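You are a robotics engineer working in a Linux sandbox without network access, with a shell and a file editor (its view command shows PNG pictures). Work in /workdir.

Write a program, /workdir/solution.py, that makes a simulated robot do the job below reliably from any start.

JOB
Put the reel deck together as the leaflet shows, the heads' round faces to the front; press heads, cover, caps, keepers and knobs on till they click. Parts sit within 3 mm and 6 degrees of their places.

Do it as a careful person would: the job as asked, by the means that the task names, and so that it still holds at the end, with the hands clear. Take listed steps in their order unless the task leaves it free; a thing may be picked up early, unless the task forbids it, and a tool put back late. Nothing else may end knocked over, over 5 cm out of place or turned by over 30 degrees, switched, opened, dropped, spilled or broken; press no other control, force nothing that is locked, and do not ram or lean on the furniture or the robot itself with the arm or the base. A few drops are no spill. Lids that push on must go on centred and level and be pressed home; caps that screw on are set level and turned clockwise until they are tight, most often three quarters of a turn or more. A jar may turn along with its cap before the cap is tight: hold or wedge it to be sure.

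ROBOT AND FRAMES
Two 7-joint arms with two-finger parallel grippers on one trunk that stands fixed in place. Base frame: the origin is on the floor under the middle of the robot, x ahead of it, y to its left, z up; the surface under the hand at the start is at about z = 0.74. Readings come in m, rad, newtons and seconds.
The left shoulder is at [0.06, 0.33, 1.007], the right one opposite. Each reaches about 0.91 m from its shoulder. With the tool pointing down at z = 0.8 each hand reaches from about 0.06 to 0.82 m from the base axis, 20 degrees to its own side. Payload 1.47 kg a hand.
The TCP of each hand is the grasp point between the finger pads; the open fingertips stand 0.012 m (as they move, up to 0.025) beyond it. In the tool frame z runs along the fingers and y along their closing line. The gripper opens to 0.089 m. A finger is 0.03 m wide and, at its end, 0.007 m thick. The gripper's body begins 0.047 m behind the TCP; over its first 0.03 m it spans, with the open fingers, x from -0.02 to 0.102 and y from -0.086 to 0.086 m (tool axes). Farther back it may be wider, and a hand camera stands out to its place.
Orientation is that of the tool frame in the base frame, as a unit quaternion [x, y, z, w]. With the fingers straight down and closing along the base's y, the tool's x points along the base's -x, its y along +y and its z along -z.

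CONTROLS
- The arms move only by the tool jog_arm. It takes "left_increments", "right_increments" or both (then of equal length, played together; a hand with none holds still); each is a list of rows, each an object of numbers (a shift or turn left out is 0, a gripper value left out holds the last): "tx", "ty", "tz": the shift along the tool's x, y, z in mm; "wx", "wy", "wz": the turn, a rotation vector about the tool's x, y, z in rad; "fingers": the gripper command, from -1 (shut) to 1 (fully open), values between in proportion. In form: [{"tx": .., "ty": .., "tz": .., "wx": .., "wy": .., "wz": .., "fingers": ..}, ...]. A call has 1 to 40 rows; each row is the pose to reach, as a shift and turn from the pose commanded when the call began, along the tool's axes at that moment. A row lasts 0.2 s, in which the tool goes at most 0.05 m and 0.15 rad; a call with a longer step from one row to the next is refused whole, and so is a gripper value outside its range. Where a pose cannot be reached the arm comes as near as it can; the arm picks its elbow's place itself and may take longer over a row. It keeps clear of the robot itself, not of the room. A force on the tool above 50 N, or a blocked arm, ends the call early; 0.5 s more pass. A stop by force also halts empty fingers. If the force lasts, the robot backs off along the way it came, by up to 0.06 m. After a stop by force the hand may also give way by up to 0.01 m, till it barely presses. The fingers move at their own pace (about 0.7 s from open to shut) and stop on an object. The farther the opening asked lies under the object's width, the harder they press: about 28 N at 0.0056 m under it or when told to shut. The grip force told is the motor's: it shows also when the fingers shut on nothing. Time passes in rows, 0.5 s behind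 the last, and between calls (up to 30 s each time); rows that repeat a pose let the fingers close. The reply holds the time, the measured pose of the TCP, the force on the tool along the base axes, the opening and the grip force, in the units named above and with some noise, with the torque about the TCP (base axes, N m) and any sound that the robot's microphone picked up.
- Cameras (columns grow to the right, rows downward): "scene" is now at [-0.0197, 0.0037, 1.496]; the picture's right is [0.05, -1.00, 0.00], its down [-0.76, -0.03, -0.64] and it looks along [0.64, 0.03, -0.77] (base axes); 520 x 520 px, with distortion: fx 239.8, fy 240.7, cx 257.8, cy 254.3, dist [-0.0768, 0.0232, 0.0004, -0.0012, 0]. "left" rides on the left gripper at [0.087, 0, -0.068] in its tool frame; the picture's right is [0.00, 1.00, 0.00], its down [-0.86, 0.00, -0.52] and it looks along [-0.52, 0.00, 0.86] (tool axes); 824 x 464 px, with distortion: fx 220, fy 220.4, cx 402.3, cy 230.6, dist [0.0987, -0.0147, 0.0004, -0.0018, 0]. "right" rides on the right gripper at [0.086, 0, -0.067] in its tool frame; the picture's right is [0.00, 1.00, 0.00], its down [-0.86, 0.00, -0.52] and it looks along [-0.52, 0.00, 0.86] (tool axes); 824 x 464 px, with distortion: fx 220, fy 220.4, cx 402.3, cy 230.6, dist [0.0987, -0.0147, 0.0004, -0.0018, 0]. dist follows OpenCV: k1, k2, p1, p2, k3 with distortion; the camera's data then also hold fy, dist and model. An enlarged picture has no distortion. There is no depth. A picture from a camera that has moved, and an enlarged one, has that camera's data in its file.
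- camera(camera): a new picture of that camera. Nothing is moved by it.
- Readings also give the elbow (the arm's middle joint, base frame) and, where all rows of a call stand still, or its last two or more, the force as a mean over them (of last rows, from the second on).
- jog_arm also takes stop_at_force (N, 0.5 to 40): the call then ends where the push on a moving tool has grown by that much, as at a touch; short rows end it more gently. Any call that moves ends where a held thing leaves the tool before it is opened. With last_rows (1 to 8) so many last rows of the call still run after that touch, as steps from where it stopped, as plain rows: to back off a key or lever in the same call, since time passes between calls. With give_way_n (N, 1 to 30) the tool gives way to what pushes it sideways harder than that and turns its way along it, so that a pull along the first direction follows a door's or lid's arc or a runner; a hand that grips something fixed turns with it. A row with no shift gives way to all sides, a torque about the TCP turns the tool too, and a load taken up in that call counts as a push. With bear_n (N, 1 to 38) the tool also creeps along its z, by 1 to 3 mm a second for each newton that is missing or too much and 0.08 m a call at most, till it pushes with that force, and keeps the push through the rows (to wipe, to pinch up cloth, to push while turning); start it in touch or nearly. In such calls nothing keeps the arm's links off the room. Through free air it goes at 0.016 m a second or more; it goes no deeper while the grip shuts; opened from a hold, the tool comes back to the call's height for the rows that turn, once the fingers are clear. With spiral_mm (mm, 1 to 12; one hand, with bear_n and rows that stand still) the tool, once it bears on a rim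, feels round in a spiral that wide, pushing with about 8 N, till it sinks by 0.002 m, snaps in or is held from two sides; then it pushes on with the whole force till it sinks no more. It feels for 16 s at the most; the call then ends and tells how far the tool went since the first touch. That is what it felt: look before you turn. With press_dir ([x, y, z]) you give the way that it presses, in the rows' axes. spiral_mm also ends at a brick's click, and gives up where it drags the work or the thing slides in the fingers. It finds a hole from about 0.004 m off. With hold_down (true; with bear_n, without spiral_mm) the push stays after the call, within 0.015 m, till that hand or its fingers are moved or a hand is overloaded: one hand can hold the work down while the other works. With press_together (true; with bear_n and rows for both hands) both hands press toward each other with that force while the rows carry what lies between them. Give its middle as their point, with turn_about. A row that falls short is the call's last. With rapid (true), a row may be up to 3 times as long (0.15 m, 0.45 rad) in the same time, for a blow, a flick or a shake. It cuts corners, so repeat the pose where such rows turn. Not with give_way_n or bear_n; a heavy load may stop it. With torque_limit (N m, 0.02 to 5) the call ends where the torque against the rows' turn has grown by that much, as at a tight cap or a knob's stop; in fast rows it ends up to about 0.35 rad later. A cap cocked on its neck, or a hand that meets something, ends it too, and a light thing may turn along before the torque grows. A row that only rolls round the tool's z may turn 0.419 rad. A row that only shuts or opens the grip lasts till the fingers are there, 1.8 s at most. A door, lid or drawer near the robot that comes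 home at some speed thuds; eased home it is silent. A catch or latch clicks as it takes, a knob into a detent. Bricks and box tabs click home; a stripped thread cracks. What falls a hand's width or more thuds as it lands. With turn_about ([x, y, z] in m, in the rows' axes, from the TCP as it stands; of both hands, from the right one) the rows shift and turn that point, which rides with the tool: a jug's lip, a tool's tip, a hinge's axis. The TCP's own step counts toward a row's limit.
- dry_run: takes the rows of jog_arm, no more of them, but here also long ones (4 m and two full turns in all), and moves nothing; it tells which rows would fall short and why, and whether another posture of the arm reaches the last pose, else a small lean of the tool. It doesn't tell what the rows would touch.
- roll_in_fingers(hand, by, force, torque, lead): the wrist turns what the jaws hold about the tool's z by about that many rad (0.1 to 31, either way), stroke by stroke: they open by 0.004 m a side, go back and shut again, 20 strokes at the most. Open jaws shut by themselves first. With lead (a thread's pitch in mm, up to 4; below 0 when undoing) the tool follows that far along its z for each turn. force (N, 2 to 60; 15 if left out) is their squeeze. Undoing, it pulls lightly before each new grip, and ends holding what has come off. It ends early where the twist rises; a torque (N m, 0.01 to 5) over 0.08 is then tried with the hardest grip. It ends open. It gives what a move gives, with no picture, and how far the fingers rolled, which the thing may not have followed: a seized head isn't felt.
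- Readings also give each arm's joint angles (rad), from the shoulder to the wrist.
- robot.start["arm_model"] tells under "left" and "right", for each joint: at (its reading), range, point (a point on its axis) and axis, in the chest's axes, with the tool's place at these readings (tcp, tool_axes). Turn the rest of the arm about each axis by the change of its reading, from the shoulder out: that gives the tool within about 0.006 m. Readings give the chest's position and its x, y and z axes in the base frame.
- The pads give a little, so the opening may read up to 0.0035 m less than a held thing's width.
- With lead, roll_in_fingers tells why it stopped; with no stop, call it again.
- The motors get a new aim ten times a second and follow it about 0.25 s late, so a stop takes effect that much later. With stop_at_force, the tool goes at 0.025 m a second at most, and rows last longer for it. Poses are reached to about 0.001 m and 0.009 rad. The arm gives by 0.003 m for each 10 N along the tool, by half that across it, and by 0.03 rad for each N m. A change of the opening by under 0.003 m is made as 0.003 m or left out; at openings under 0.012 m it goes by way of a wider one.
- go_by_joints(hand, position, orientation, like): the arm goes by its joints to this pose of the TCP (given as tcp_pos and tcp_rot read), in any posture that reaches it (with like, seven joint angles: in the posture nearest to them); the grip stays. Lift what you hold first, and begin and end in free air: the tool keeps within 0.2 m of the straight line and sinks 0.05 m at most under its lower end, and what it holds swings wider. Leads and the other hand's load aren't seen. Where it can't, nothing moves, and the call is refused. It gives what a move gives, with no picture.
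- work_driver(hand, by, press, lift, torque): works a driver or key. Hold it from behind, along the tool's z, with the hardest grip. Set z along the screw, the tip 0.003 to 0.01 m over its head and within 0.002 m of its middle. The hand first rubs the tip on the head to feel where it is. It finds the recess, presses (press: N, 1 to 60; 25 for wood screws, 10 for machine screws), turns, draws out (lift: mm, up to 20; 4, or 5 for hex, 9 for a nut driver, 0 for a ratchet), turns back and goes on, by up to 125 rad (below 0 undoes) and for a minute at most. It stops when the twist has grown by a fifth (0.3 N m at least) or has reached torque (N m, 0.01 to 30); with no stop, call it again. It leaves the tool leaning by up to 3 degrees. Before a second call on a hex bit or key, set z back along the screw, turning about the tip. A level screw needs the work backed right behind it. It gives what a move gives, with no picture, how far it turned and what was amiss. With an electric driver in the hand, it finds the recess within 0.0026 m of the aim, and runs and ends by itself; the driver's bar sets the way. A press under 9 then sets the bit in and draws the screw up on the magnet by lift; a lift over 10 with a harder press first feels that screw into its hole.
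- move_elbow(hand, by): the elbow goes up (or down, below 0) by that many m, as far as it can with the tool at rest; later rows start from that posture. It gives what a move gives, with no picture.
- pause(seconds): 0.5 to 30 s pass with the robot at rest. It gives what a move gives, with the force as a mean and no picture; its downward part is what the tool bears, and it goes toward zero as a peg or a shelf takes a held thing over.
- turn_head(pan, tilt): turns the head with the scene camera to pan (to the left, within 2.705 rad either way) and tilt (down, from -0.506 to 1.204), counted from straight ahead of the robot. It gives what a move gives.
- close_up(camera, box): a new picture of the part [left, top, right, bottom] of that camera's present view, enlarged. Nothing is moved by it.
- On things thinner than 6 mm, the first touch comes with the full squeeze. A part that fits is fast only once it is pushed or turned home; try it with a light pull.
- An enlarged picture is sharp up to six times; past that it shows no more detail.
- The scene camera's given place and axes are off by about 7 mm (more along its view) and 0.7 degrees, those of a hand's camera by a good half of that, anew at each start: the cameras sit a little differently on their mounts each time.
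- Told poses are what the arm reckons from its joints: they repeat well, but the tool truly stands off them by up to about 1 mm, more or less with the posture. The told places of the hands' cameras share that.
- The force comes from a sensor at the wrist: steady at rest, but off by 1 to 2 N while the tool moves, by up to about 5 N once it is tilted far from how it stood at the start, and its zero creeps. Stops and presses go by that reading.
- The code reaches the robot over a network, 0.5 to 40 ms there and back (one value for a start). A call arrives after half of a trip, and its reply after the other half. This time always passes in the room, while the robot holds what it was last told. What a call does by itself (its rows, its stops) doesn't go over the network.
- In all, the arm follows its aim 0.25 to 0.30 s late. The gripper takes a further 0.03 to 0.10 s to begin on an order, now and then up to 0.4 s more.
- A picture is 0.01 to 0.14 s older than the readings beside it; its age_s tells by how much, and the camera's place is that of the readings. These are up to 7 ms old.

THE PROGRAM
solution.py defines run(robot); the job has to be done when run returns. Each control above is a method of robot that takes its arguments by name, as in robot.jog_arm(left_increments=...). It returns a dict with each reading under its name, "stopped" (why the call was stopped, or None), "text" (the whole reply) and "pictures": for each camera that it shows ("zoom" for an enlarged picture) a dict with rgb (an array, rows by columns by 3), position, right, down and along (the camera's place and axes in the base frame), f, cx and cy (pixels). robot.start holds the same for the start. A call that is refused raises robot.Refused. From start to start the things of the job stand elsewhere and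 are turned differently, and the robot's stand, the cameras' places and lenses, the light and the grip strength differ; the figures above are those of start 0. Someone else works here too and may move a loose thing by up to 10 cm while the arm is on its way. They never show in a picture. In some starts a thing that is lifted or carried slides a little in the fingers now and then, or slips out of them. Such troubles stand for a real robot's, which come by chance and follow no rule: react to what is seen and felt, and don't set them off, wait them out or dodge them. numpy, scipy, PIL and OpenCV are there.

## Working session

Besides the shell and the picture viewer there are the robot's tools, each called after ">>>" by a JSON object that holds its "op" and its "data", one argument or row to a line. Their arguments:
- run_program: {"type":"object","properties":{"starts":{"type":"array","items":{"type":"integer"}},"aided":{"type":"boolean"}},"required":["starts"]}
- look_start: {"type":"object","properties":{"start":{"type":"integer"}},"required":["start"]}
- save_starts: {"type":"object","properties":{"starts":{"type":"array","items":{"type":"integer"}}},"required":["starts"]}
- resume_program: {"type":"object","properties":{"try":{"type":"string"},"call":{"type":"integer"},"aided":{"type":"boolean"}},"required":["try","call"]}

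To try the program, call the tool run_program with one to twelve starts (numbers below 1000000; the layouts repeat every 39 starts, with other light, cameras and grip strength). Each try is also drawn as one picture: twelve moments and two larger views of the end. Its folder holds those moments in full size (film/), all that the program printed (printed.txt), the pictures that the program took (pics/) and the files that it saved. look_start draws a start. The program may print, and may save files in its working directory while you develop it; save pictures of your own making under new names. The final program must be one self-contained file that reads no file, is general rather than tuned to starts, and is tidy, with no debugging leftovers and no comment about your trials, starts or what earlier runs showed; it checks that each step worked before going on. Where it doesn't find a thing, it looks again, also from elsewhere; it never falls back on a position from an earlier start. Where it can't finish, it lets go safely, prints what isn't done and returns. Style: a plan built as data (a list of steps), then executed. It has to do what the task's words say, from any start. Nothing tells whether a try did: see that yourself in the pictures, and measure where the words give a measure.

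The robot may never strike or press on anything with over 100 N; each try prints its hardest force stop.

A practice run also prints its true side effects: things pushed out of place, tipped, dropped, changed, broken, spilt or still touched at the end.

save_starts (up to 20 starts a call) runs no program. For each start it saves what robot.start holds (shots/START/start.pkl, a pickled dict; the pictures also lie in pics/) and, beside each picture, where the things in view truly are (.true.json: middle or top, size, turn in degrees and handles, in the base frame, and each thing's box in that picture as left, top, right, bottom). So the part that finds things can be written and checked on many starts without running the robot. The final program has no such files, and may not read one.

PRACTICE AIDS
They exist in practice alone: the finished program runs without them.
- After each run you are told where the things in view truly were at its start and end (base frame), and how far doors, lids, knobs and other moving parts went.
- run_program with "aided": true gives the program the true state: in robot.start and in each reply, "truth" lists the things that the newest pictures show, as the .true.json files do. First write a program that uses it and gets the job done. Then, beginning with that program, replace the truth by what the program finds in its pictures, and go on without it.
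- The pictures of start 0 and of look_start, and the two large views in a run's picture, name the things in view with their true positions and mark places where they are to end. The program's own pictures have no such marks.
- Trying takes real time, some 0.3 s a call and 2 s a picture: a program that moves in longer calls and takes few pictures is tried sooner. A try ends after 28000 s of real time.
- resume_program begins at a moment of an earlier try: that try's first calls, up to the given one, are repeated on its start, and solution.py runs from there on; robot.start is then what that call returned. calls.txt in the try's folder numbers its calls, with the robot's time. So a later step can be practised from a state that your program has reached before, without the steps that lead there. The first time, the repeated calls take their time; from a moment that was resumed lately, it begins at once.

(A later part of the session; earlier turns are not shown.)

```bash
cd /workdir; ls; wc -l src/*.py dev/*.py
```

```text
ba.py
cal0.pkl
cal1.pkl
cal2.pkl
cal3.pkl
dev
log.txt
m1.py
m2.py
m3.py
m4.py
m5.py
mont.py
off.py
pics
runs
shots
solution.py
src
start0
t1.py
t2.py
t3.py
v
   69 src/00_head.py
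  100 src/10_shapes.py
   97 src/20_fit.py
   85 src/30_parts.py
  204 src/40_arm.py
   24 dev/dbg.py
   16 dev/e1.py
   17 dev/e2.py
   30 dev/e3.py
   81 dev/e4.py
   54 dev/kin.py
  126 dev/l.py
   72 dev/lib0.py
   26 dev/lib1.py
 1001 total
```

```bash
cd /workdir; cat src/00_head.py src/10_shapes.py src/20_fit.py
```

```text
"""Puts the reel deck together. Lengths are in mm, angles in degrees, poses are 4 x 4 matrices."""
from collections import namedtuple

import cv2
import numpy as np
from scipy.spatial.transform import Rotation

UP = np.array([0., 0., 1.])


# ---------------------------------------------------------------- poses

def unit(v):
    return v / np.maximum(np.linalg.norm(v, axis=-1, keepdims=True), 1e-12)


def shift(x=0., y=0., z=0.):
    T = np.eye(4)
    T[:3, 3] = x, y, z
    return T


def turn(x=0., y=0., z=0.):
    """The turn by a rotation vector."""
    T = np.eye(4)
    T[:3, :3] = cv2.Rodrigues(np.radians([x, y, z]))[0]
    return T


def placed(T, point):
    """The pose with the axes of T at another point."""
    T = T.copy()
    T[:3, 3] = point
    return T


def moved(T, x):
    """T after a shift x[:3] and a turn x[3:] about its origin, both along the outer axes."""
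    return placed(turn(*x[3:6]) @ T, T[:3, 3] + x[:3])


def inv(T):
    return np.linalg.inv(T)


def apply(T, points):
    return np.asarray(points) @ T[:3, :3].T + T[:3, 3]


def turn_of(T):
    return np.degrees(Rotation.from_matrix(T[:3, :3]).as_rotvec())


def angle(a, b):
    return np.degrees(np.arccos(np.clip(unit(a) @ unit(b), -1, 1)))


def swing(a, b):
    """The shortest turn that takes direction a to direction b."""
    return turn(*unit(np.cross(a, b) + 1e-9 * np.cross(a, [0.6, 0.8, 0.1])) * angle(a, b))


def heading(v):
    return np.degrees(np.arctan2(v[1], v[0]))


def tool(yaw, tilt=0., roll=0.):
    """Fingers down, the camera on the side that yaw points to; tilt raises the camera."""
    return turn(z=yaw) @ turn(x=180) @ turn(y=tilt) @ turn(x=roll)


# ---------------------------------------------------------------- shapes

class Shape:
    """Sample points on the edges and faces of a thing, and the convex pieces that it is made of."""
    SIDES = 18

    def __init__(self, *solids):
        edges, faces, pieces = ([item for solid in solids for item in solid[k]] for k in range(3))
        self.point, self.tangent, self.left, self.right, self.smooth = map(np.array, zip(*edges))
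        self.spot, self.normal, self.paint = map(np.array, zip(*faces))
        self.planes = np.array([p + p[:1] * (self.SIDES + 2 - len(p)) for p in pieces])
        self.skin = np.r_[self.point, self.spot]

    def hides(self, points, eye, margin=-0.15):
        """Which points the shape hides from an eye."""
        n, d = self.planes[..., :3], self.planes[..., 3] + margin
        gap = (d[..., None] - n @ points.T).astype(np.float32)
        rate = gap - (d - n @ eye)[..., None].astype(np.float32)
        t = gap / np.where(np.abs(rate) < 1e-6, 1e-6, rate)
        enter = np.where(rate <= -1e-6, t, 0).max(1)
        leave = np.where(rate > -1e-6, t, 1).min(1)
        return (np.maximum(enter, 0) < np.minimum(leave, 1)).any(0)

    def seen_edges(self, eye):
        ray = unit(eye - self.point)
        a, b = (ray * self.left).sum(1), (ray * self.right).sum(1)
        index = np.flatnonzero(np.where(self.smooth, (a > 0) != (b > 0), np.maximum(a, b) > 0.03))
        return index[~self.hides(self.point[index], eye)]

    def seen_faces(self, eye):
        index = np.flatnonzero((unit(eye - self.spot) * self.normal).sum(1) > 0.25)
        return index[~self.hides(self.spot[index], eye)]


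def spread(length, step):
    n = max(1, int(np.ceil(length / step)))
    return (np.arange(n) + 0.5) / n


def turned(profile, paints, at=(0, 0)):
    """A round solid. The profile (radius, z) runs from the bottom's middle round the outside to the top's."""
    edges, faces, pieces = [], [], []
    origin, profile = np.array([*at, 0.]), np.array(profile, float)
    paints = (paints.split() * len(profile))[:len(profile) - 1]

    def around(n, phase=0.):
        return [np.array([np.cos(a), np.sin(a), 0]) for a in (np.arange(n) + phase) * 2 * np.pi / n]

    normals = unit(np.diff(profile, axis=0)[:, ::-1] * [1, -1])
    for i, (a, b, (out, up)) in enumerate(zip(profile, profile[1:], normals)):
        length = np.linalg.norm(b - a)
        if i and a[0] > 0:
            smooth = normals[i - 1] @ normals[i] > 0.85 and paints[i - 1] == paints[i]
            edges += [(origin + a[0] * e + a[1] * UP, np.cross(UP, e), normals[i - 1, 0] * e + normals[i - 1, 1] * UP,
                       out * e + up * UP, smooth) for e in around(int(np.clip(3 * a[0], 12, 72)))]
        if length > 1.6:
            for t in spread(length, max(3.5, a[0] / 5, b[0] / 5)):
                r, z = a + t * (b - a)
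                faces += [(origin + r * e + z * UP, out * e + up * UP, paints[i])
                          for e in around(int(np.clip(1.6 * r, 6, 30)), t)]
        if b[1] > a[1]:
            pieces.append([[*(out * e + up * UP), (out * e + up * UP) @ origin + 0.985 * out * a[0] + up * a[1]]
                           for e in around(Shape.SIDES)] + [[0, 0, 1, b[1] + 0.1], [0, 0, -1, 0.1 - a[1]]])
        if b[1] > a[1] + 1.6:
            for t in spread(length, 2.5):
                r, z = a + t * (b - a)
                edges += [(origin + r * e + z * UP, out * UP - up * e, out * f + up * UP, out * g + up * UP, True)
                          for e, f, g in zip(around(36), around(36, -0.5), around(36, 0.5))]
    return edges, faces, pieces


def prism(corners, low, high, paint, step=2.5):
    """A solid on a convex outline that runs anticlockwise; without height, a mark on a top."""
    edges, faces = [], []
    corners = np.c_[corners, np.zeros(len(corners))]
    sides = np.roll(corners, -1, 0) - corners
    outs = unit(np.cross(sides, UP))
    for i, (a, side, out) in enumerate(zip(corners, sides, outs)):
        length = np.linalg.norm(side)
        for t in spread(length, step):
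            edges.append((a + t * side + high * UP, side / length, UP, out if high > low else UP, False))
            if high > low:
                edges.append((a + t * side + low * UP, side / length, -UP, out, False))
        if high > low:
            edges += [(a + (low + t * (high - low)) * UP, UP, outs[i - 1], out, outs[i - 1] @ out > 0.6)
                      for t in spread(high - low, step)]
            faces += [(a + s * side + (low + t * (high - low)) * UP, out, paint)
                      for s in spread(length, 1.5 * step) for t in spread(high - low, 1.5 * step)]
    first, size, reach = corners.min(0), np.ptp(corners, axis=0), (outs * corners).sum(1)
    grid = [first + size * [s, t, 0] for s in spread(size[0], 1.5 * step) for t in spread(size[1], 1.5 * step)]
    for z, out in [(high, UP), (low, -UP)][:2 if high > low else 1]:
        faces += [(p + z * UP, out, paint) for p in grid if (outs @ p < reach - 0.5).all()]
    planes = np.c_[outs, reach].tolist() + [[0, 0, 1, high + 0.1], [0, 0, -1, 0.1 - low]]
    return edges, faces, [planes] if high > low else []


def oblong(length, width, at=(0, 0)):
    return np.array([(-1, -1), (1, -1), (1, 1), (-1, 1)]) * [length / 2, width / 2] + at


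# ---------------------------------------------------------------- pictures and fitting

class Picture:
    """A picture without distortion and the pose of its camera."""

    def __init__(self, rgb, f, centre, pose):
        self.rgb, self.f, self.centre, self.pose = rgb, f, np.array(centre), pose
        self.tone = cv2.GaussianBlur(np.log(rgb.astype(np.float32) + 16), (0, 0), 0.9)
        self.hidden_by = []

    def pixels(self, local):
        return local[..., :2] / np.maximum(local[..., 2:], 1) * self.f + self.centre

    def project(self, points):
        return self.pixels(apply(inv(self.pose), points))

    def on_level(self, pixels, z):
        ray = np.c_[(np.reshape(pixels, (-1, 2)) - self.centre) / self.f, np.ones(np.size(pixels) // 2)] @ self.pose[:3, :3].T
        return self.pose[:3, 3] + ray * ((z - self.pose[2, 3]) / ray[:, 2:])

    def shows(self, points, border=3):
        """Which points of the room lie in the picture and behind nothing that is known."""
        uv = self.project(points)
        seen = ((uv > border) & (uv < np.array(self.rgb.shape[1::-1]) - border)).all(1)
        for shape, pose in self.hidden_by:
            back = inv(pose)
            seen &= ~shape.hides(apply(back, points), apply(back, self.pose[:3, 3]), 0.6)
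        return seen

    def outline(self, shape, pose):
        """The edge samples in view: their numbers, pixels and normals."""
        index = shape.seen_edges(apply(inv(pose), self.pose[:3, 3]))
        index = index[self.shows(apply(pose, shape.point[index]))]
        uv = self.project(apply(pose, shape.point[index]))
        along = self.project(apply(pose, shape.point[index] + 0.1 * shape.tangent[index])) - uv
        return index, uv, unit(along)[:, ::-1] * [1, -1]

    def nearest_edges(self, uv, normal, reach):
        """How far along its normal each sample finds a clear edge, and how clear that is (0 to 1)."""
        steps = np.arange(-np.ceil(reach) - 2, np.ceil(reach) + 3)
        line = uv[:, None] + steps[:, None] * normal[:, None]
        side = normal[:, None, ::-1] * [1, -1]
        rows = [cv2.remap(self.tone, (line + k * side).astype(np.float32), None, cv2.INTER_LINEAR,
                          borderMode=cv2.BORDER_REPLICATE) for k in (-1.5, 0, 1.5)]
        profile = sum(rows) / 3
        slope = np.linalg.norm(profile[:, 2:] - profile[:, :-2], axis=2) / 2
        skew = np.linalg.norm(rows[2] - rows[0], axis=2)[:, 2:-2] / 3
        a, b, c = slope[:, :-2], slope[:, 1:-1], slope[:, 2:]
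        offset = steps[2:-2] + (a - c) / np.minimum(2 * (a - 2 * b + c), -1e-6)
        clear = np.where((b >= a) & (b > c), np.maximum(b - 1.5 * skew - 0.012, 0), 0)
        clear /= clear + 0.04
        best = np.arange(len(uv)), (clear * np.exp(-(offset / reach) ** 2)).argmax(1)
        return np.clip(offset[best], -reach - 1, reach + 1), clear[best]


def fit(scene, sigma, reaches):
    """The parameters that lay the shapes' edges on the pictures' edges, and the share of edges found.

    scene(x) lists (picture, camera pose, shape, pose); sigma is the expected size of each parameter."""
    sigma = np.array(sigma, float)
    x, support = np.zeros(len(sigma)), 0.
    for reach in reaches:
        matches, weight = [], []
        for picture, camera, shape, pose in scene(x):
            picture.pose = camera
            index, uv, normal = picture.outline(shape, pose)
            scale = picture.f / np.linalg.norm(pose[:3, 3] - camera[:3, 3])
            offset, clear = picture.nearest_edges(uv, normal, max(1.5, reach * scale)) if len(uv) else ([], [])
            matches.append((index, uv + np.reshape(offset, (-1, 1)) * normal, normal / scale))
            weight.append(clear)
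        weight = np.concatenate(weight)
        if len(weight) < 12:
            return x, 0.

        def misses(x):
            return np.concatenate([
                ((picture.pixels(apply(inv(camera) @ pose, shape.point[index])) - goal) * normal).sum(1)
                for (picture, camera, shape, pose), (index, goal, normal) in zip(scene(x), matches)])

        miss = misses(x)
        J = np.array([(misses(x + 0.01 * e) - miss) / 0.01 for e in np.eye(len(x))]).T
        step = np.zeros(len(x))
        for width in (0.7 * reach, 0.4 * reach, 0.3 * reach, 0.3 * reach):
            w = weight / (1 + ((miss + J @ step) / width) ** 2) ** 2 / (3 * width) ** 2
            step = -np.linalg.solve(J.T @ (w[:, None] * J) + np.diag(sigma ** -2), J.T @ (w * miss) + x / sigma ** 2)
        x = x + step
        support = np.mean(weight * np.exp(-((miss + J @ step) / reach) ** 2))
    for picture, camera, _, _ in scene(x):
        picture.pose = camera
    return x, support


def fit_pose(pictures, shape, pose, reaches=(1.5, 1, 0.6, 0.4, 0.4), sigma=(8, 8, 8, 20, 20, 20)):
    x, support = fit(lambda x: [(p, p.pose, shape, moved(pose, x)) for p in pictures], sigma, reaches)
    return moved(pose, x), support
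```

```bash
cd /workdir; cat src/30_parts.py src/40_arm.py
```

```text
# ---------------------------------------------------------------- the kit and the deck

TABLE, TRAY, DECK_TOP = 740., 749., 795.

# width and zone: across and along the part where it is gripped; bore: how far it slides on to its seat.
Part = namedtuple('Part', 'name shape height width zone bore round clicks')


def head(name, paint):
    outline = [(9, -10), (9, 10), (-3, 10), (-7.55, 5.75), (-9, 0), (-7.55, -5.75), (-3, -10)]
    shape = Shape(prism(oblong(7.4, 11.5), 0, 8.1, 'brass'), prism(outline, 8.1, 23.2, 'metal'),
                  prism(outline, 23.2, 28, paint))
    return Part(name, shape, 28, 20, (8, 28), 8, False, True)


def reel(name, paint):
    shape = Shape(turned([(0, 0), (63.4, 0), (63.4, 0.9), (50, 0.9)], paint),
                  turned([(0, 10.1), (63.4, 10.1), (63.4, 11), (46, 11), (22, 11), (16.9, 11), (16.9, 22.7),
                          (16.5, 23), (4.2, 23), (0, 23)], f'any any {paint} any any black black black black'))
    return Part(name, shape, 23, 34, (11, 23), 48, True, False)


ERASE, RECORD, PLAY = head('erase head', 'black'), head('record head', 'red'), head('play head', 'blue')
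FULL, EMPTY = reel('full reel', 'brass'), reel('empty reel', 'metal')
COVER = Part('head cover', Shape(prism(oblong(30.6, 139.8), 13, 21.7, 'green', 4), *[
    turned([(0, 0), (3.2, 0), (6.4, 0), (6.4, 13), (0, 13)], 'black green green green', (0, y)) for y in (-62, 62)]),
    22, 31, (13, 22), 12, False, True)
PINCH = Part('pinch roller', Shape(turned(
    [(0, 0), (3.2, 0), (6.6, 0), (13.4, 0), (14, 0.6), (14, 13.4), (13.4, 14), (6.6, 14), (3.2, 14), (0, 14)],
    'black brass black black black black black brass black')), 14, 28, (1, 13), 23, True, False)
GUIDE = Part('guide roller', Shape(turned(
    [(0, 0), (3.2, 0), (10.5, 0), (11, 0.5), (11, 2), (9.4, 3.3), (9.4, 10.7), (11, 12), (11, 13.5), (10.5, 14),
     (3.2, 14), (0, 14)], 'black ' + 'metal ' * 9 + 'black')), 14, 22, (1, 13), 23, True, False)
CAP = Part('roller cap', Shape(turned(
    [(0, 0), (3.2, 0), (7.5, 0), (7.5, 7.9), (7.05, 11.6), (6.15, 12.5), (0, 12.5)], 'any' + ' white' * 5)),
    12.5, 15, (0, 10), 9, True, True)
PLATTER = Part('reel platter', Shape(turned(
    [(0, 0), (4.2, 0), (25.4, 0), (26, 0.6), (26, 10.2), (25.3, 11), (24.6, 11), (24.6, 12), (4.2, 12), (0, 12)],
    'any metal metal metal metal metal black black any')), 12, 52, (1, 10), 48, True, False)
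KEEPER = Part('reel keeper', Shape(turned(
    [(0, 0), (4.2, 0), (11, 0), (11, 11.9), (9.1, 17.8), (8, 19), (0, 19)], 'any' + ' orange' * 5)),
    19, 22, (0, 13), 13, True, True)
KNOB = Part('black knob', Shape(turned(
    [(0, 0), (3.2, 0), (11.5, 0), (11.5, 10.6), (10.7, 17.5), (9.5, 18.8), (8.55, 19), (0, 19)],
    'black ' * 6 + 'metal')), 19, 23, (0, 13), 12, True, True)
KIT = (ERASE, RECORD, PLAY, COVER, PINCH, GUIDE, CAP, PLATTER, FULL, EMPTY, KEEPER, KNOB)


def post(at, radius, height, base, base_height, paint):
    nose = 0.35 * radius
    return turned([(0, 0), (base, 0), (base, base_height), (radius, base_height), (radius, height - nose),
                   (radius - nose, height), (0, height)], f'{paint} {paint} {paint} metal metal metal', at)


def bare_deck():
    """The deck about the middle of its plate; x runs to its back and y to its left."""
    solids = [prism(oblong(215, 292.7), 0, 0, 'white', 6), post((-82, -88), 3, 35, 6, 12, 'brass'),
              turned([(0, 0), (3, 0), (3, 25.4), (2.4, 26), (0, 26)], 'metal', (-63, -88))]
    for y, paint in ((36, 'black'), (0, 'red'), (-36, 'blue')):
        solids += [prism(oblong(5.85, 20.75, (-73.5, y)), 0, 0, paint),
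                   prism(oblong(17.7, 20.7, (-57, y)), 0, 8.7, 'black'),
                   prism(oblong(8.8, 12.75, (-57, y)), 8.7, 8.7, 'any')]
    for side in (1, -1):
        solids += [post((43, 75 * side), 4, 50, 9, 2, 'brass'), post((-44, 124 * side), 3, 35, 6, 12, 'brass'),
                   post((-57, 62 * side), 3, 30, 6, 18, 'metal'),
                   turned([(0, 3), (3, 3), (3, 14), (2, 15), (0, 15)], 'metal', (-89, 124 * side))]
    return Shape(*solids)


DECK = bare_deck()

# seat: where the part's foot ends, on the deck; entry: the height at which it meets its pin or socket.
Step = namedtuple('Step', 'part seat entry')
PLAN = [
    Step(ERASE, (-57, 36, 0.7), 8.7), Step(RECORD, (-57, 0, 0.7), 8.7), Step(PLAY, (-57, -36, 0.7), 8.7),
    Step(COVER, (-57, 0, 18), 30),
    Step(PINCH, (-82, -88, 12), 35), Step(GUIDE, (-44, 124, 12), 35), Step(GUIDE, (-44, -124, 12), 35),
    Step(CAP, (-82, -88, 26), 35), Step(CAP, (-44, 124, 26), 35), Step(CAP, (-44, -124, 26), 35),
    Step(PLATTER, (43, 75, 2), 50), Step(PLATTER, (43, -75, 2), 50),
    Step(FULL, (43, 75, 14), 50), Step(EMPTY, (43, -75, 14), 50),
    Step(KEEPER, (43, 75, 37), 50), Step(KEEPER, (43, -75, 37), 50),
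    Step(KNOB, (-89, 124, 3), 15), Step(KNOB, (-89, -124, 3), 15),
]


# ---------------------------------------------------------------- the robot

def fingertip(width):
    """How far the fingertips stand beyond the TCP at an opening."""
    return np.sqrt(55 ** 2 - (width / 2 - 8.9) ** 2) - 30


def fingers(width):
    tip = fingertip(width)
    return Shape(*[solid for side in (1, -1) for solid in (
        prism(oblong(30.6, 6.6, (0, side * (width / 2 + 3.3))), tip - 40, tip, 'black', 3),
        prism(oblong(18, 6, (0, side * (width / 2 + 9.3))), tip - 40, tip - 8.5, 'black', 3))])


class Chain:
    """Forward and inverse kinematics of one arm, for many poses at once."""
    LEVER = 300.

    def __init__(self, model, chest):
        self.at = np.array(model['at'])
        self.low, self.high = np.array(model['range']).T
        self.point = apply(chest, 1000 * np.array(model['point']))
        self.axis = unit(np.array(model['axis'])) @ chest[:3, :3].T
        self.tcp = apply(chest, 1000 * np.array(model['tcp']))
        self.frame = chest[:3, :3] @ Rotation.from_matrix(np.array(model['tool_axes']).T).as_matrix()
        self.cross = np.array([np.cross(np.eye(3), a) for a in self.axis])

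    def forward(self, q):
        """The tool's poses, and the joints' places and axes."""
        R, t = np.tile(np.eye(3), (len(q), 1, 1)), np.zeros((len(q), 3))
        points, axes = np.zeros((2, len(q), 7, 3))
        for j, K in enumerate(self.cross):
            points[:, j], axes[:, j] = R @ self.point[j] + t, R @ self.axis[j]
            a = (q[:, j] - self.at[j])[:, None, None]
            R = R @ (np.eye(3) + np.sin(a) * K + (1 - np.cos(a)) * (K @ K))
            t = points[:, j] - R @ self.point[j]
        T = np.tile(np.eye(4), (len(q), 1, 1))
        T[:, :3, :3], T[:, :3, 3] = R @ self.frame, R @ self.tcp + t
        return T, points, axes

    def error(self, goals, T):
        twist = Rotation.from_matrix(goals[:, :3, :3] @ T[:, :3, :3].transpose(0, 2, 1), assume_valid=True)
        return np.c_[(goals - T)[:, :3, 3] / self.LEVER, twist.as_rotvec()]

    def refine(self, goals, q, steps=30):
        """Joint angles near q that reach the goals, and by how much they miss them."""
        q = np.array(np.broadcast_to(q, (len(goals), 7)))
        for i in range(steps):
            T, points, axes = self.forward(q)
            J = np.concatenate([np.cross(axes, T[:, None, :3, 3] - points) / self.LEVER, axes], 2)
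            pull = -q * [0, 0, 0.25, 0, 0.04, 0, 0]
            pull += 0.5 * (np.maximum(self.low + 0.3 - q, 0) - np.maximum(q - self.high + 0.3, 0))
            pull *= i < steps - 5
            rest = self.error(goals, T) - (pull[:, None] @ J)[:, 0]
            dq = pull + (J @ np.linalg.solve(J.transpose(0, 2, 1) @ J + 3e-3 * np.eye(6), rest[..., None]))[..., 0]
            dq /= np.maximum(1, np.abs(dq).max(1, keepdims=True) / 0.4)
            q = np.clip(q + dq, self.low + 0.03, self.high - 0.03)
        return q, self.LEVER * np.linalg.norm(self.error(goals, self.forward(q)[0]), axis=1)

    def strain(self, q, miss):
        """How awkward a posture is: a stretched or swung elbow, a joint near its stop, a straight wrist."""
        room = np.minimum(q - self.low, self.high - q).min(1)
        cost = (0.6 * np.abs(q[:, 2]) + 0.15 * np.abs(q[:, 4]) + 4 * np.maximum(0.45 - room, 0)
                + 3 * np.maximum(1.0 - q[:, 3], 0) + 2 * np.maximum(0.35 - np.abs(q[:, 5]), 0))
        return np.where((miss < 0.5) & (room > 0.1) & (q[:, 3] > 0.62) & (np.abs(q[:, 2]) < 1.1), cost, np.inf)

    def solve(self, goals):
        """The easiest posture for each goal, and its strain (infinite when out of reach)."""
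        goals = np.reshape(goals, (-1, 4, 4))
        wrist = goals[:, :3, 3] - 150 * goals[:, :3, 2] - self.point[0]
        found = []
        for bend in (1.1, -0.5):
            q = np.tile([0, 0.3, 0, 1.7, 0, bend, 0], (len(goals), 1))
            q[:, 0] = np.arctan2(wrist[:, 1], wrist[:, 0]) * np.sign(self.axis[0, 2])
            T, _, axes = self.forward(q)
            a, b = T[:, :3, 2], goals[:, :3, 2]
            x = T[:, :3, 0] - (a + b) * ((T[:, :3, 0] * b).sum(1) / (1.001 + (a * b).sum(1)))[:, None]
            roll = np.arctan2((np.cross(x, goals[:, :3, 0]) * b).sum(1), (x * goals[:, :3, 0]).sum(1))
            q[:, 6] = roll * np.sign((axes[:, 6] * a).sum(1))
            q, miss = self.refine(goals, q)
            found.append((q, self.strain(q, miss)))
        (first, one), (second, other) = found
        return np.where((one <= other)[:, None], first, second), np.minimum(one, other)


class Camera:
    """Takes enlarged pictures; `fix` is the camera's true pose in its told one."""

    def __init__(self, rig, name):
        self.rig, self.name, self.fix = rig, name, np.eye(4)
        self.lens = rig.robot.start['pictures'].get(name) or rig.robot.camera(camera=name)['pictures'][name]
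        self.size = np.array(self.lens['rgb'].shape[1::-1])
        self.white = np.ones(3)

    @staticmethod
    def told(shot):
        T = shift(*1000 * np.array(shot['position']))
        T[:3, :3] = Rotation.from_matrix(np.c_[shot['right'], shot['down'], shot['along']]).as_matrix()
        return T

    def take(self, told, points):
        """A picture just wide enough for the points, from a camera told to be at a pose."""
        lens, local = self.lens, apply(inv(told @ self.fix), points)
        local[:, 2] = np.maximum(local[:, 2], 0.4 * np.linalg.norm(local[:, :2], axis=1))
        K = np.array([[lens['f'], 0, lens['cx']], [0, lens.get('fy', lens['f']), lens['cy']], [0, 0, 1]])
        uv = cv2.projectPoints(local, np.zeros(3), np.zeros(3), K, np.array(lens.get('dist', [0] * 5), float))[0][:, 0]
        uv = np.clip(uv, 0, self.size)
        half = self.size / 2 * np.clip((np.ptp(uv, axis=0) / self.size).max(), 1 / 6, 0.9)
        middle = np.clip((uv.min(0) + uv.max(0)) / 2, half, self.size - half)
        box = [int(round(v)) for v in (*middle - half, *middle + half)]
        shot = self.rig.call('close_up', camera=self.name, box=box)['pictures']['zoom']
        picture = Picture(shot['rgb'], shot['f'], (shot['cx'], shot['cy']), self.told(shot) @ self.fix)
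        picture.told, picture.camera = self.told(shot), self
        return picture


class Arm:
    """One arm with its gripper and its camera."""

    def __init__(self, rig, side):
        self.rig, self.side, self.sign = rig, side, 1 if side == 'left' else -1
        chest = shift(*1000 * np.array(rig.state['chest position']))
        chest[:3, :3] = np.array(rig.state['chest axes']).T
        self.chain = Chain(rig.state['arm_model'][side], chest)
        self.camera = Camera(rig, side)
        self.mount = inv(self.pose) @ Camera.told(self.camera.lens)

    def reading(self, name):
        return np.array(self.rig.state[f'{self.side}_{name}'], float)

    @property
    def pose(self):
        T = shift(*1000 * self.reading('tcp_pos'))
        T[:3, :3] = Rotation.from_quat(self.reading('tcp_rot')).as_matrix()
        return T

    @property
    def joints(self):
        return self.reading('joint angles')

    @property
    def width(self):
        return 1000 * float(self.reading('width'))

    def rows(self, path, step, rest):
        rows, back, last = [], inv(self.pose), self.pose
        for goal in path:
            x = np.r_[goal[:3, 3] - last[:3, 3], turn_of(goal @ inv(last))]
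            n = int(max(1, np.ceil(np.linalg.norm(x[:3]) / step), np.ceil(np.linalg.norm(x[3:]) / 7.5)))
            for k in range(1, n + 1):
                T = back @ moved(last, x * k / n)
                rows.append(dict(zip(('tx', 'ty', 'tz', 'wx', 'wy', 'wz'),
                                     np.r_[T[:3, 3], np.radians(turn_of(T))].tolist())))
            last = goal
        return rows + [dict(rows[-1]) for _ in range(rest)]

    def jog(self, *path, step=40., rest=0, width=None, **options):
        """Moves straight from pose to pose; gives the robot's reply."""
        rows = self.rows(path, step, rest)
        if width is not None:
            for row in rows:
                row['fingers'] = float(np.clip(width / 44.45 - 1, -1, 1))
        reply = self.rig.call('jog_arm', **{f'{self.side}_increments': rows[:40]}, **options)
        if len(rows) - rest > 40 and not reply['stopped']:
            return self.jog(path[-1], step=step, rest=rest, **options)
        return reply

    def grip(self, width):
        self.jog(self.pose, width=width)

    def swing_to(self, goal, joints):
        return self.rig.call('go_by_joints', hand=self.side, position=(goal[:3, 3] / 1000).tolist(),
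                             orientation=Rotation.from_matrix(goal[:3, :3]).as_quat().tolist(), like=joints.tolist())

    def look(self, points):
        picture = self.camera.take(self.pose @ self.mount, points)
        picture.hand = picture.told @ inv(self.mount)
        picture.hidden_by.append((fingers(self.width), picture.hand))
        return picture

    def facing(self, point, distance, axes, above=10.):
        """The tool's pose with these axes whose camera has a point so many degrees above its middle."""
        eye = self.mount @ self.camera.fix @ turn(x=above) @ shift(z=distance)
        return placed(axes, point - axes[:3, :3] @ eye[:3, 3])


class Rig:
    """The robot, with its latest readings."""

    def __init__(self, robot):
        self.robot, self.state = robot, dict(robot.start)
        self.arms = [Arm(self, side) for side in ('left', 'right')]
        self.scene = Camera(self, 'scene')

    def call(self, control, **arguments):
        reply = getattr(self.robot, control)(**arguments)
        self.state.update(reply)
        return reply


def around(point, radius):
    return np.asarray(point) + radius * np.r_[np.eye(3), -np.eye(3)]
```

```bash
cd /workdir; cat dev/dbg.py dev/e4.py; cat off.py
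```

```text
import pickle, time
LOG = open('log.txt', 'w')
def fmt(x):
    if isinstance(x, np.ndarray): return str(np.round(x, 2).tolist())
    if isinstance(x, (float, np.floating)): return '%.2f' % x
    return str(x)
def log(*a): print(*map(fmt, a), file=LOG, flush=True)
def pz(T): return np.r_[T[:3, 3], turn_of(T)]
_call = Rig.call
STD = ('t', 'left_', 'right_', 'chest', 'head pan', 'right joints allow', 'left joints allow')
def call(self, control, **kw):
    try: r = _call(self, control, **kw)
    except Exception as e:
        log('   REFUSED', control, e); raise
    self.n = getattr(self, 'n', 0) + 1
    if 't' in r:
        h = kw.get('hand') or ('left' if 'left_increments' in kw else 'right')
        extra = [l for l in r['text'].split('\n') if not l.startswith(('t:',) + STD[1:])]
        log('   #%d' % self.n, r['t'], control[:3], h[0], {k: v for k, v in kw.items() if k in ('stop_at_force', 'bear_n', 'spiral_mm', 'give_way_n')} or '',
            np.array(r[h + '_tcp_pos']) * 1000, 'F', r[h + '_force'], 'w', r[h + '_width'] * 1000, r[h + '_finger_force'], ' | '.join(extra))
    return r
Rig.call = call

def fly(arm, T):
    q, c = arm.chain.solve(T); assert np.isfinite(c[0]), pz(T)
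    arm.swing_to(T, q[0])

def calibrate(rig, arm, deck):
    s = arm.sign; P = []
    pts = apply(deck, np.c_[oblong(200, 290), np.zeros(4)])
    for yaw, tilt in [(-160, 5), (-90, 10), (-20, 25), (50, 40), (100, 10)]:
        fly(arm, arm.facing(apply(deck, [-15, 0, 0]), 250, tool(s * yaw, tilt)))
        P.append(arm.look(pts))
    x, sup = fit(lambda x: [(p, p.told @ shift(*x[:3]) @ turn(*x[3:6]), DECK, moved(deck, x[6:])) for p in P], [6] * 3 + [1] * 3 + [2, 2, 1, .1, .1, 1], [8, 6, 5, 4, 3, 2, 1.5, 1, .7, .5, .5])
    log('cal', x, sup)
    arm.camera.fix = shift(*x[:3]) @ turn(*x[3:6]); return moved(deck, x[6:])

def place(rig, arm, deck, step, guess, yaw, yaw2, low, done):
    part = step.part; log('=====', part.name)
    G = shift(z=low + fingertip(part.width)) @ tool(0)
    pose = guess @ turn(z=0)
    def hand(pose, yaw): return placed(tool(yaw), apply(pose, G[:3, 3]))
    arm.jog(placed(arm.pose, [*arm.pose[:2, 3], 940]), width=part.width + 8)
    fly(arm, placed(tool(yaw), [*pose[:2, 3], 940]))
    arm.jog(shift(z=35) @ hand(pose, yaw), rest=1)
    p = arm.look(apply(pose, part.shape.point))
    pose, sup = fit_pose([p], part.shape, pose, (2.5, 2, 1.5, 1, .6, .4, .4), (3, 3, .2, .3, .3, 5)); log('seen', pz(pose), sup)
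    if not part.round: yaw += (heading(pose[:, 0]) - yaw + 45) % 90 - 45
    arm.jog(shift(z=12) @ hand(pose, yaw), hand(pose, yaw), step=12, rest=1)
    log('off', arm.pose[:3, 3] - hand(pose, yaw)[:3, 3])
    arm.grip(0)
    held = inv(arm.pose) @ pose
    arm.jog(placed(arm.pose, [*arm.pose[:2, 3], 940]))
    seat = deck @ shift(*step.seat)
    def goal(z, deck):
        s = deck @ shift(*step.seat[:2], z)
        T = s @ inv(held)
        if part.round: T = s @ turn(z=yaw2 - heading(T[:, 0])) @ inv(held)
        return T
    fly(arm, placed(goal(0, deck), [*goal(0, deck)[:2, 3], 940]))
    arm.jog(goal(step.entry + 6, deck), rest=1)
    p = arm.look(np.r_[around(apply(arm.pose @ held, [0, 0, 10]), 25), around(seat[:3, 3], 45), apply(arm.pose @ held, part.shape.point)])
    pose2, sup = fit_pose([p], part.shape, p.hand @ held, (2, 1.5, 1, .6, .4, .4, .3), (3, 3, 3, 3, 3, 3))
    log('in hand free', pz(inv(p.hand) @ pose2) - pz(held), sup)
    pose2, sup = fit_pose([p], part.shape, p.hand @ held, (2, 1.5, 1, .6, .4, .4, .3), (3, 3, .15, 1, 1, 3))
    log('in hand', (inv(p.hand) @ pose2)[:3, 3] - held[:3, 3], turn_of(pose2 @ inv(p.hand @ held)), sup)
    held = inv(p.hand) @ pose2
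    p.hidden_by += [(part.shape, pose2)] + done
    deck2, sup = fit_pose([p], DECK, deck, (1.5, 1, .6, .4, .3), (1, 1, .5, .1, .1, .3))
    log('deck', apply(deck2, step.seat) - apply(deck, step.seat), turn_of(deck2 @ inv(deck)), sup)
    arm.jog(goal(step.entry + 2, deck2), rest=1)
    log('off', arm.pose[:3, 3] - goal(step.entry + 2, deck2)[:3, 3])
    foot = lambda: apply(inv(deck2) @ arm.pose @ held, [0, 0, 0]) - step.seat
    r = arm.jog(goal(step.seat[2] - 2, deck2), step=3, stop_at_force=6); log('foot', foot())
    if foot()[2] > step.entry - step.seat[2] - 1.5:
        r = arm.jog(arm.pose, rest=2, bear_n=10, spiral_mm=2); log('foot', foot())
        r = arm.jog(goal(step.seat[2] - 2, deck2), step=3, stop_at_force=6); log('foot', foot())
    if part.clicks:
        for f in (10, 15, 20, 28):
            r = arm.jog(arm.pose, rest=4, bear_n=f); log('foot', foot())
            if 'click' in r['text']: break
    p = arm.look(around(apply(arm.pose @ held, [0, 0, 10]), 30))
    arm.grip(arm.width + 5)
    arm.jog(shift(z=35) @ arm.pose, rest=1)
    p = arm.look(np.r_[around(apply(seat, [0, 0, 10]), 30), apply(seat, part.shape.point)])
    p.hidden_by += done
    pose, sup = fit_pose([p], part.shape, deck2 @ shift(*step.seat), (3, 2, 1.5, 1, .6, .4, .4), (.2, .2, 5, 1, 1, 1)); log('ends', pz(inv(deck2) @ pose)[:3] - step.seat, sup)
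    done.append((part.shape, pose))

def run(robot):
    rig = Rig(robot); L, R = rig.arms
    park = lambda a: (a.jog(placed(a.pose, [*a.pose[:2, 3], max(960, a.pose[2, 3])])), fly(a, placed(tool(0), [300, 550 * a.sign, 1050])))
    deck = shift(590.5, 15, 795) @ turn(z=-.6); done = []
    park(L); dR = calibrate(rig, R, deck)
    place(rig, R, dR, PLAN[2], shift(531.5, -276.5, 751), 180, 180, 21, done)
    place(rig, R, dR, PLAN[3], shift(448, -351, 749) @ turn(z=1), 90, 90, 12, done)
    park(R); dL = calibrate(rig, L, deck)
    place(rig, L, dL, PLAN[5], shift(487, 416, 749), -90, -90, 1.5, done)
    place(rig, L, dL, PLAN[8], shift(500, 332, 749), -120, -90, 3, done)
    place(rig, L, dL, PLAN[10], shift(656.5, 218, 749), -90, -90, 2.5, done)
    place(rig, L, dL, PLAN[12], shift(646, 369.5, 749), -90, -90, 13, done)
    place(rig, L, dL, PLAN[14], shift(591.5, 270, 749), -90, -90, 4, done)
    place(rig, L, dL, PLAN[16], shift(515, 295, 749), 180, 180, 4, done)
import glob,pickle,json,sys
exec(''.join(open(f).read() for f in sorted(glob.glob('/workdir/src/[0-9]*.py'))))
np.set_printoptions(precision=2,suppress=True,linewidth=170)
def told(p):
    T=np.eye(4); T[:3,:3]=Rotation.from_matrix(np.c_[p['right'],p['down'],p['along']]).as_matrix(); T[:3,3]=np.array(p['position'])*1000; return T
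def corr(x): return shift(*x[:3])@turn(*x[3:6])
def pic(p,x=np.zeros(6)):
    q=Picture(np.ascontiguousarray(p['rgb']),p['f'],(p['cx'],p['cy']),told(p)@corr(x)); q.told=told(p); q.raw=p; return q
def loadj(d):
    out=[]
    for f in sorted(glob.glob(d+'/pics/*_zoom.json')):
        p=json.load(open(f)); p['rgb']=cv2.imread(f[:-4]+'png')[:,:,::-1]; out.append(p)
    return out
def draw(p,items,s=1,gain=1.3,col=(0,255,0),crop=None):
    im=cv2.resize(np.clip(p.rgb*gain,0,255).astype(np.uint8),None,fx=s,fy=s,interpolation=cv2.INTER_CUBIC if s>=1 else cv2.INTER_AREA)
    for sh,T in items:
        i,uv,n=p.outline(sh,T)
        for u in (uv+.5)*s-.5: cv2.circle(im,tuple(np.round(u*8).astype(int)),7,col,-1,cv2.LINE_AA,3)
    if crop is not None:
        c,w,h=crop; u=(p.project(c)*s); im=cv2.getRectSubPix(im,(w,h),(float(round(u[0]))+.5*(w%2==0),float(round(u[1]))+.5*(h%2==0)))
    return im[::-1,::-1]
def sheet(ims,cols,name='v/a.png'):
    h=max(i.shape[0] for i in ims); w=max(i.shape[1] for i in ims); M=np.zeros((h*((len(ims)+cols-1)//cols),w*cols,3),np.uint8)
    for k,i in enumerate(ims): M[k//cols*h:k//cols*h+i.shape[0],k%cols*w:k%cols*w+i.shape[1]]=i
    cv2.imwrite(name,M[:,:,::-1])
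def dimfit(build,d,free,groups,reaches,gsig,vsig=(.3,.3,.3,.12,.12,.12),dsig=3.):
    """groups: list of [pose, pictures]; refines dims, group poses and per-view camera offsets"""
    d=dict(d); views=[(gi,p) for gi,(T,ps) in enumerate(groups) for p in ps]
    base=[p.pose.copy() for _,p in views]; T0=[g[0] for g in groups]
    nd,ng,nv=len(free),len(groups),len(views); d0=np.array([d[k] for k in free],float)+1e-3
    x=np.zeros(nd+6*ng+6*nv); sig=np.r_[[dsig]*nd,np.tile(gsig,ng),np.tile(vsig,nv)]
    for reach in reaches:
        for k,v in zip(free,d0+x[:nd]): d[k]=v
        S=build(d); dP=[]
        for k in free:
            for e in (1e-4,-1e-4):
                S2=build(dict(d,**{k:d[k]+e}))
                if len(S2.point)==len(S.point): break
            dP.append((S2.point-S.point)/e)
        Js,Ms,Ws=[],[],[]
        for vi,(gi,p) in enumerate(views):
            a,b=nd+6*gi,nd+6*ng+6*vi
            T=moved(T0[gi],x[a:a+6]); p.pose=moved(base[vi],x[b:b+6]); groups[gi][0]=T
            i,uv,n=p.outline(S,T)
            if len(i)<5: continue
            sc=p.f/np.linalg.norm(apply(T,S.point[i]).mean(0)-p.pose[:3,3])
            off,cl=p.nearest_edges(uv,n,max(1.5,reach*sc)); goal=uv+off[:,None]*n
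            f=lambda P,T,C:((p.pixels(apply(inv(C)@T,P))-goal)*n).sum(1)/sc
            m=f(S.point[i],T,p.pose); J=np.zeros((len(i),len(x)),np.float32)
            for k in range(nd): J[:,k]=(f(S.point[i]+.01*dP[k][i],T,p.pose)-m)/.01
            for k,e in enumerate(np.eye(6)*.01):
                J[:,a+k]=(f(S.point[i],moved(T,e),p.pose)-m)/.01; J[:,b+k]=(f(S.point[i],T,moved(p.pose,e))-m)/.01
            Js.append(J);Ms.append(m);Ws.append(cl)
        J,m,cl=np.concatenate(Js).astype(float),np.concatenate(Ms),np.concatenate(Ws); st=np.zeros(len(x))
        for wd in (.7*reach,.4*reach,.3*reach):
            w=cl/(1+((m+J@st)/wd)**2)**2/(3*wd)**2
            st=-np.linalg.solve(J.T@(w[:,None]*J)+np.diag(sig**-2.),J.T@(w*m)+x/sig**2)
        x=x+st
    print('support',np.mean(cl*np.exp(-((m+J@st)/reach)**2)).round(3),{k:round(float(d[k]),2) for k in free})
    return d,x[nd+6*ng:].reshape(-1,6)
```

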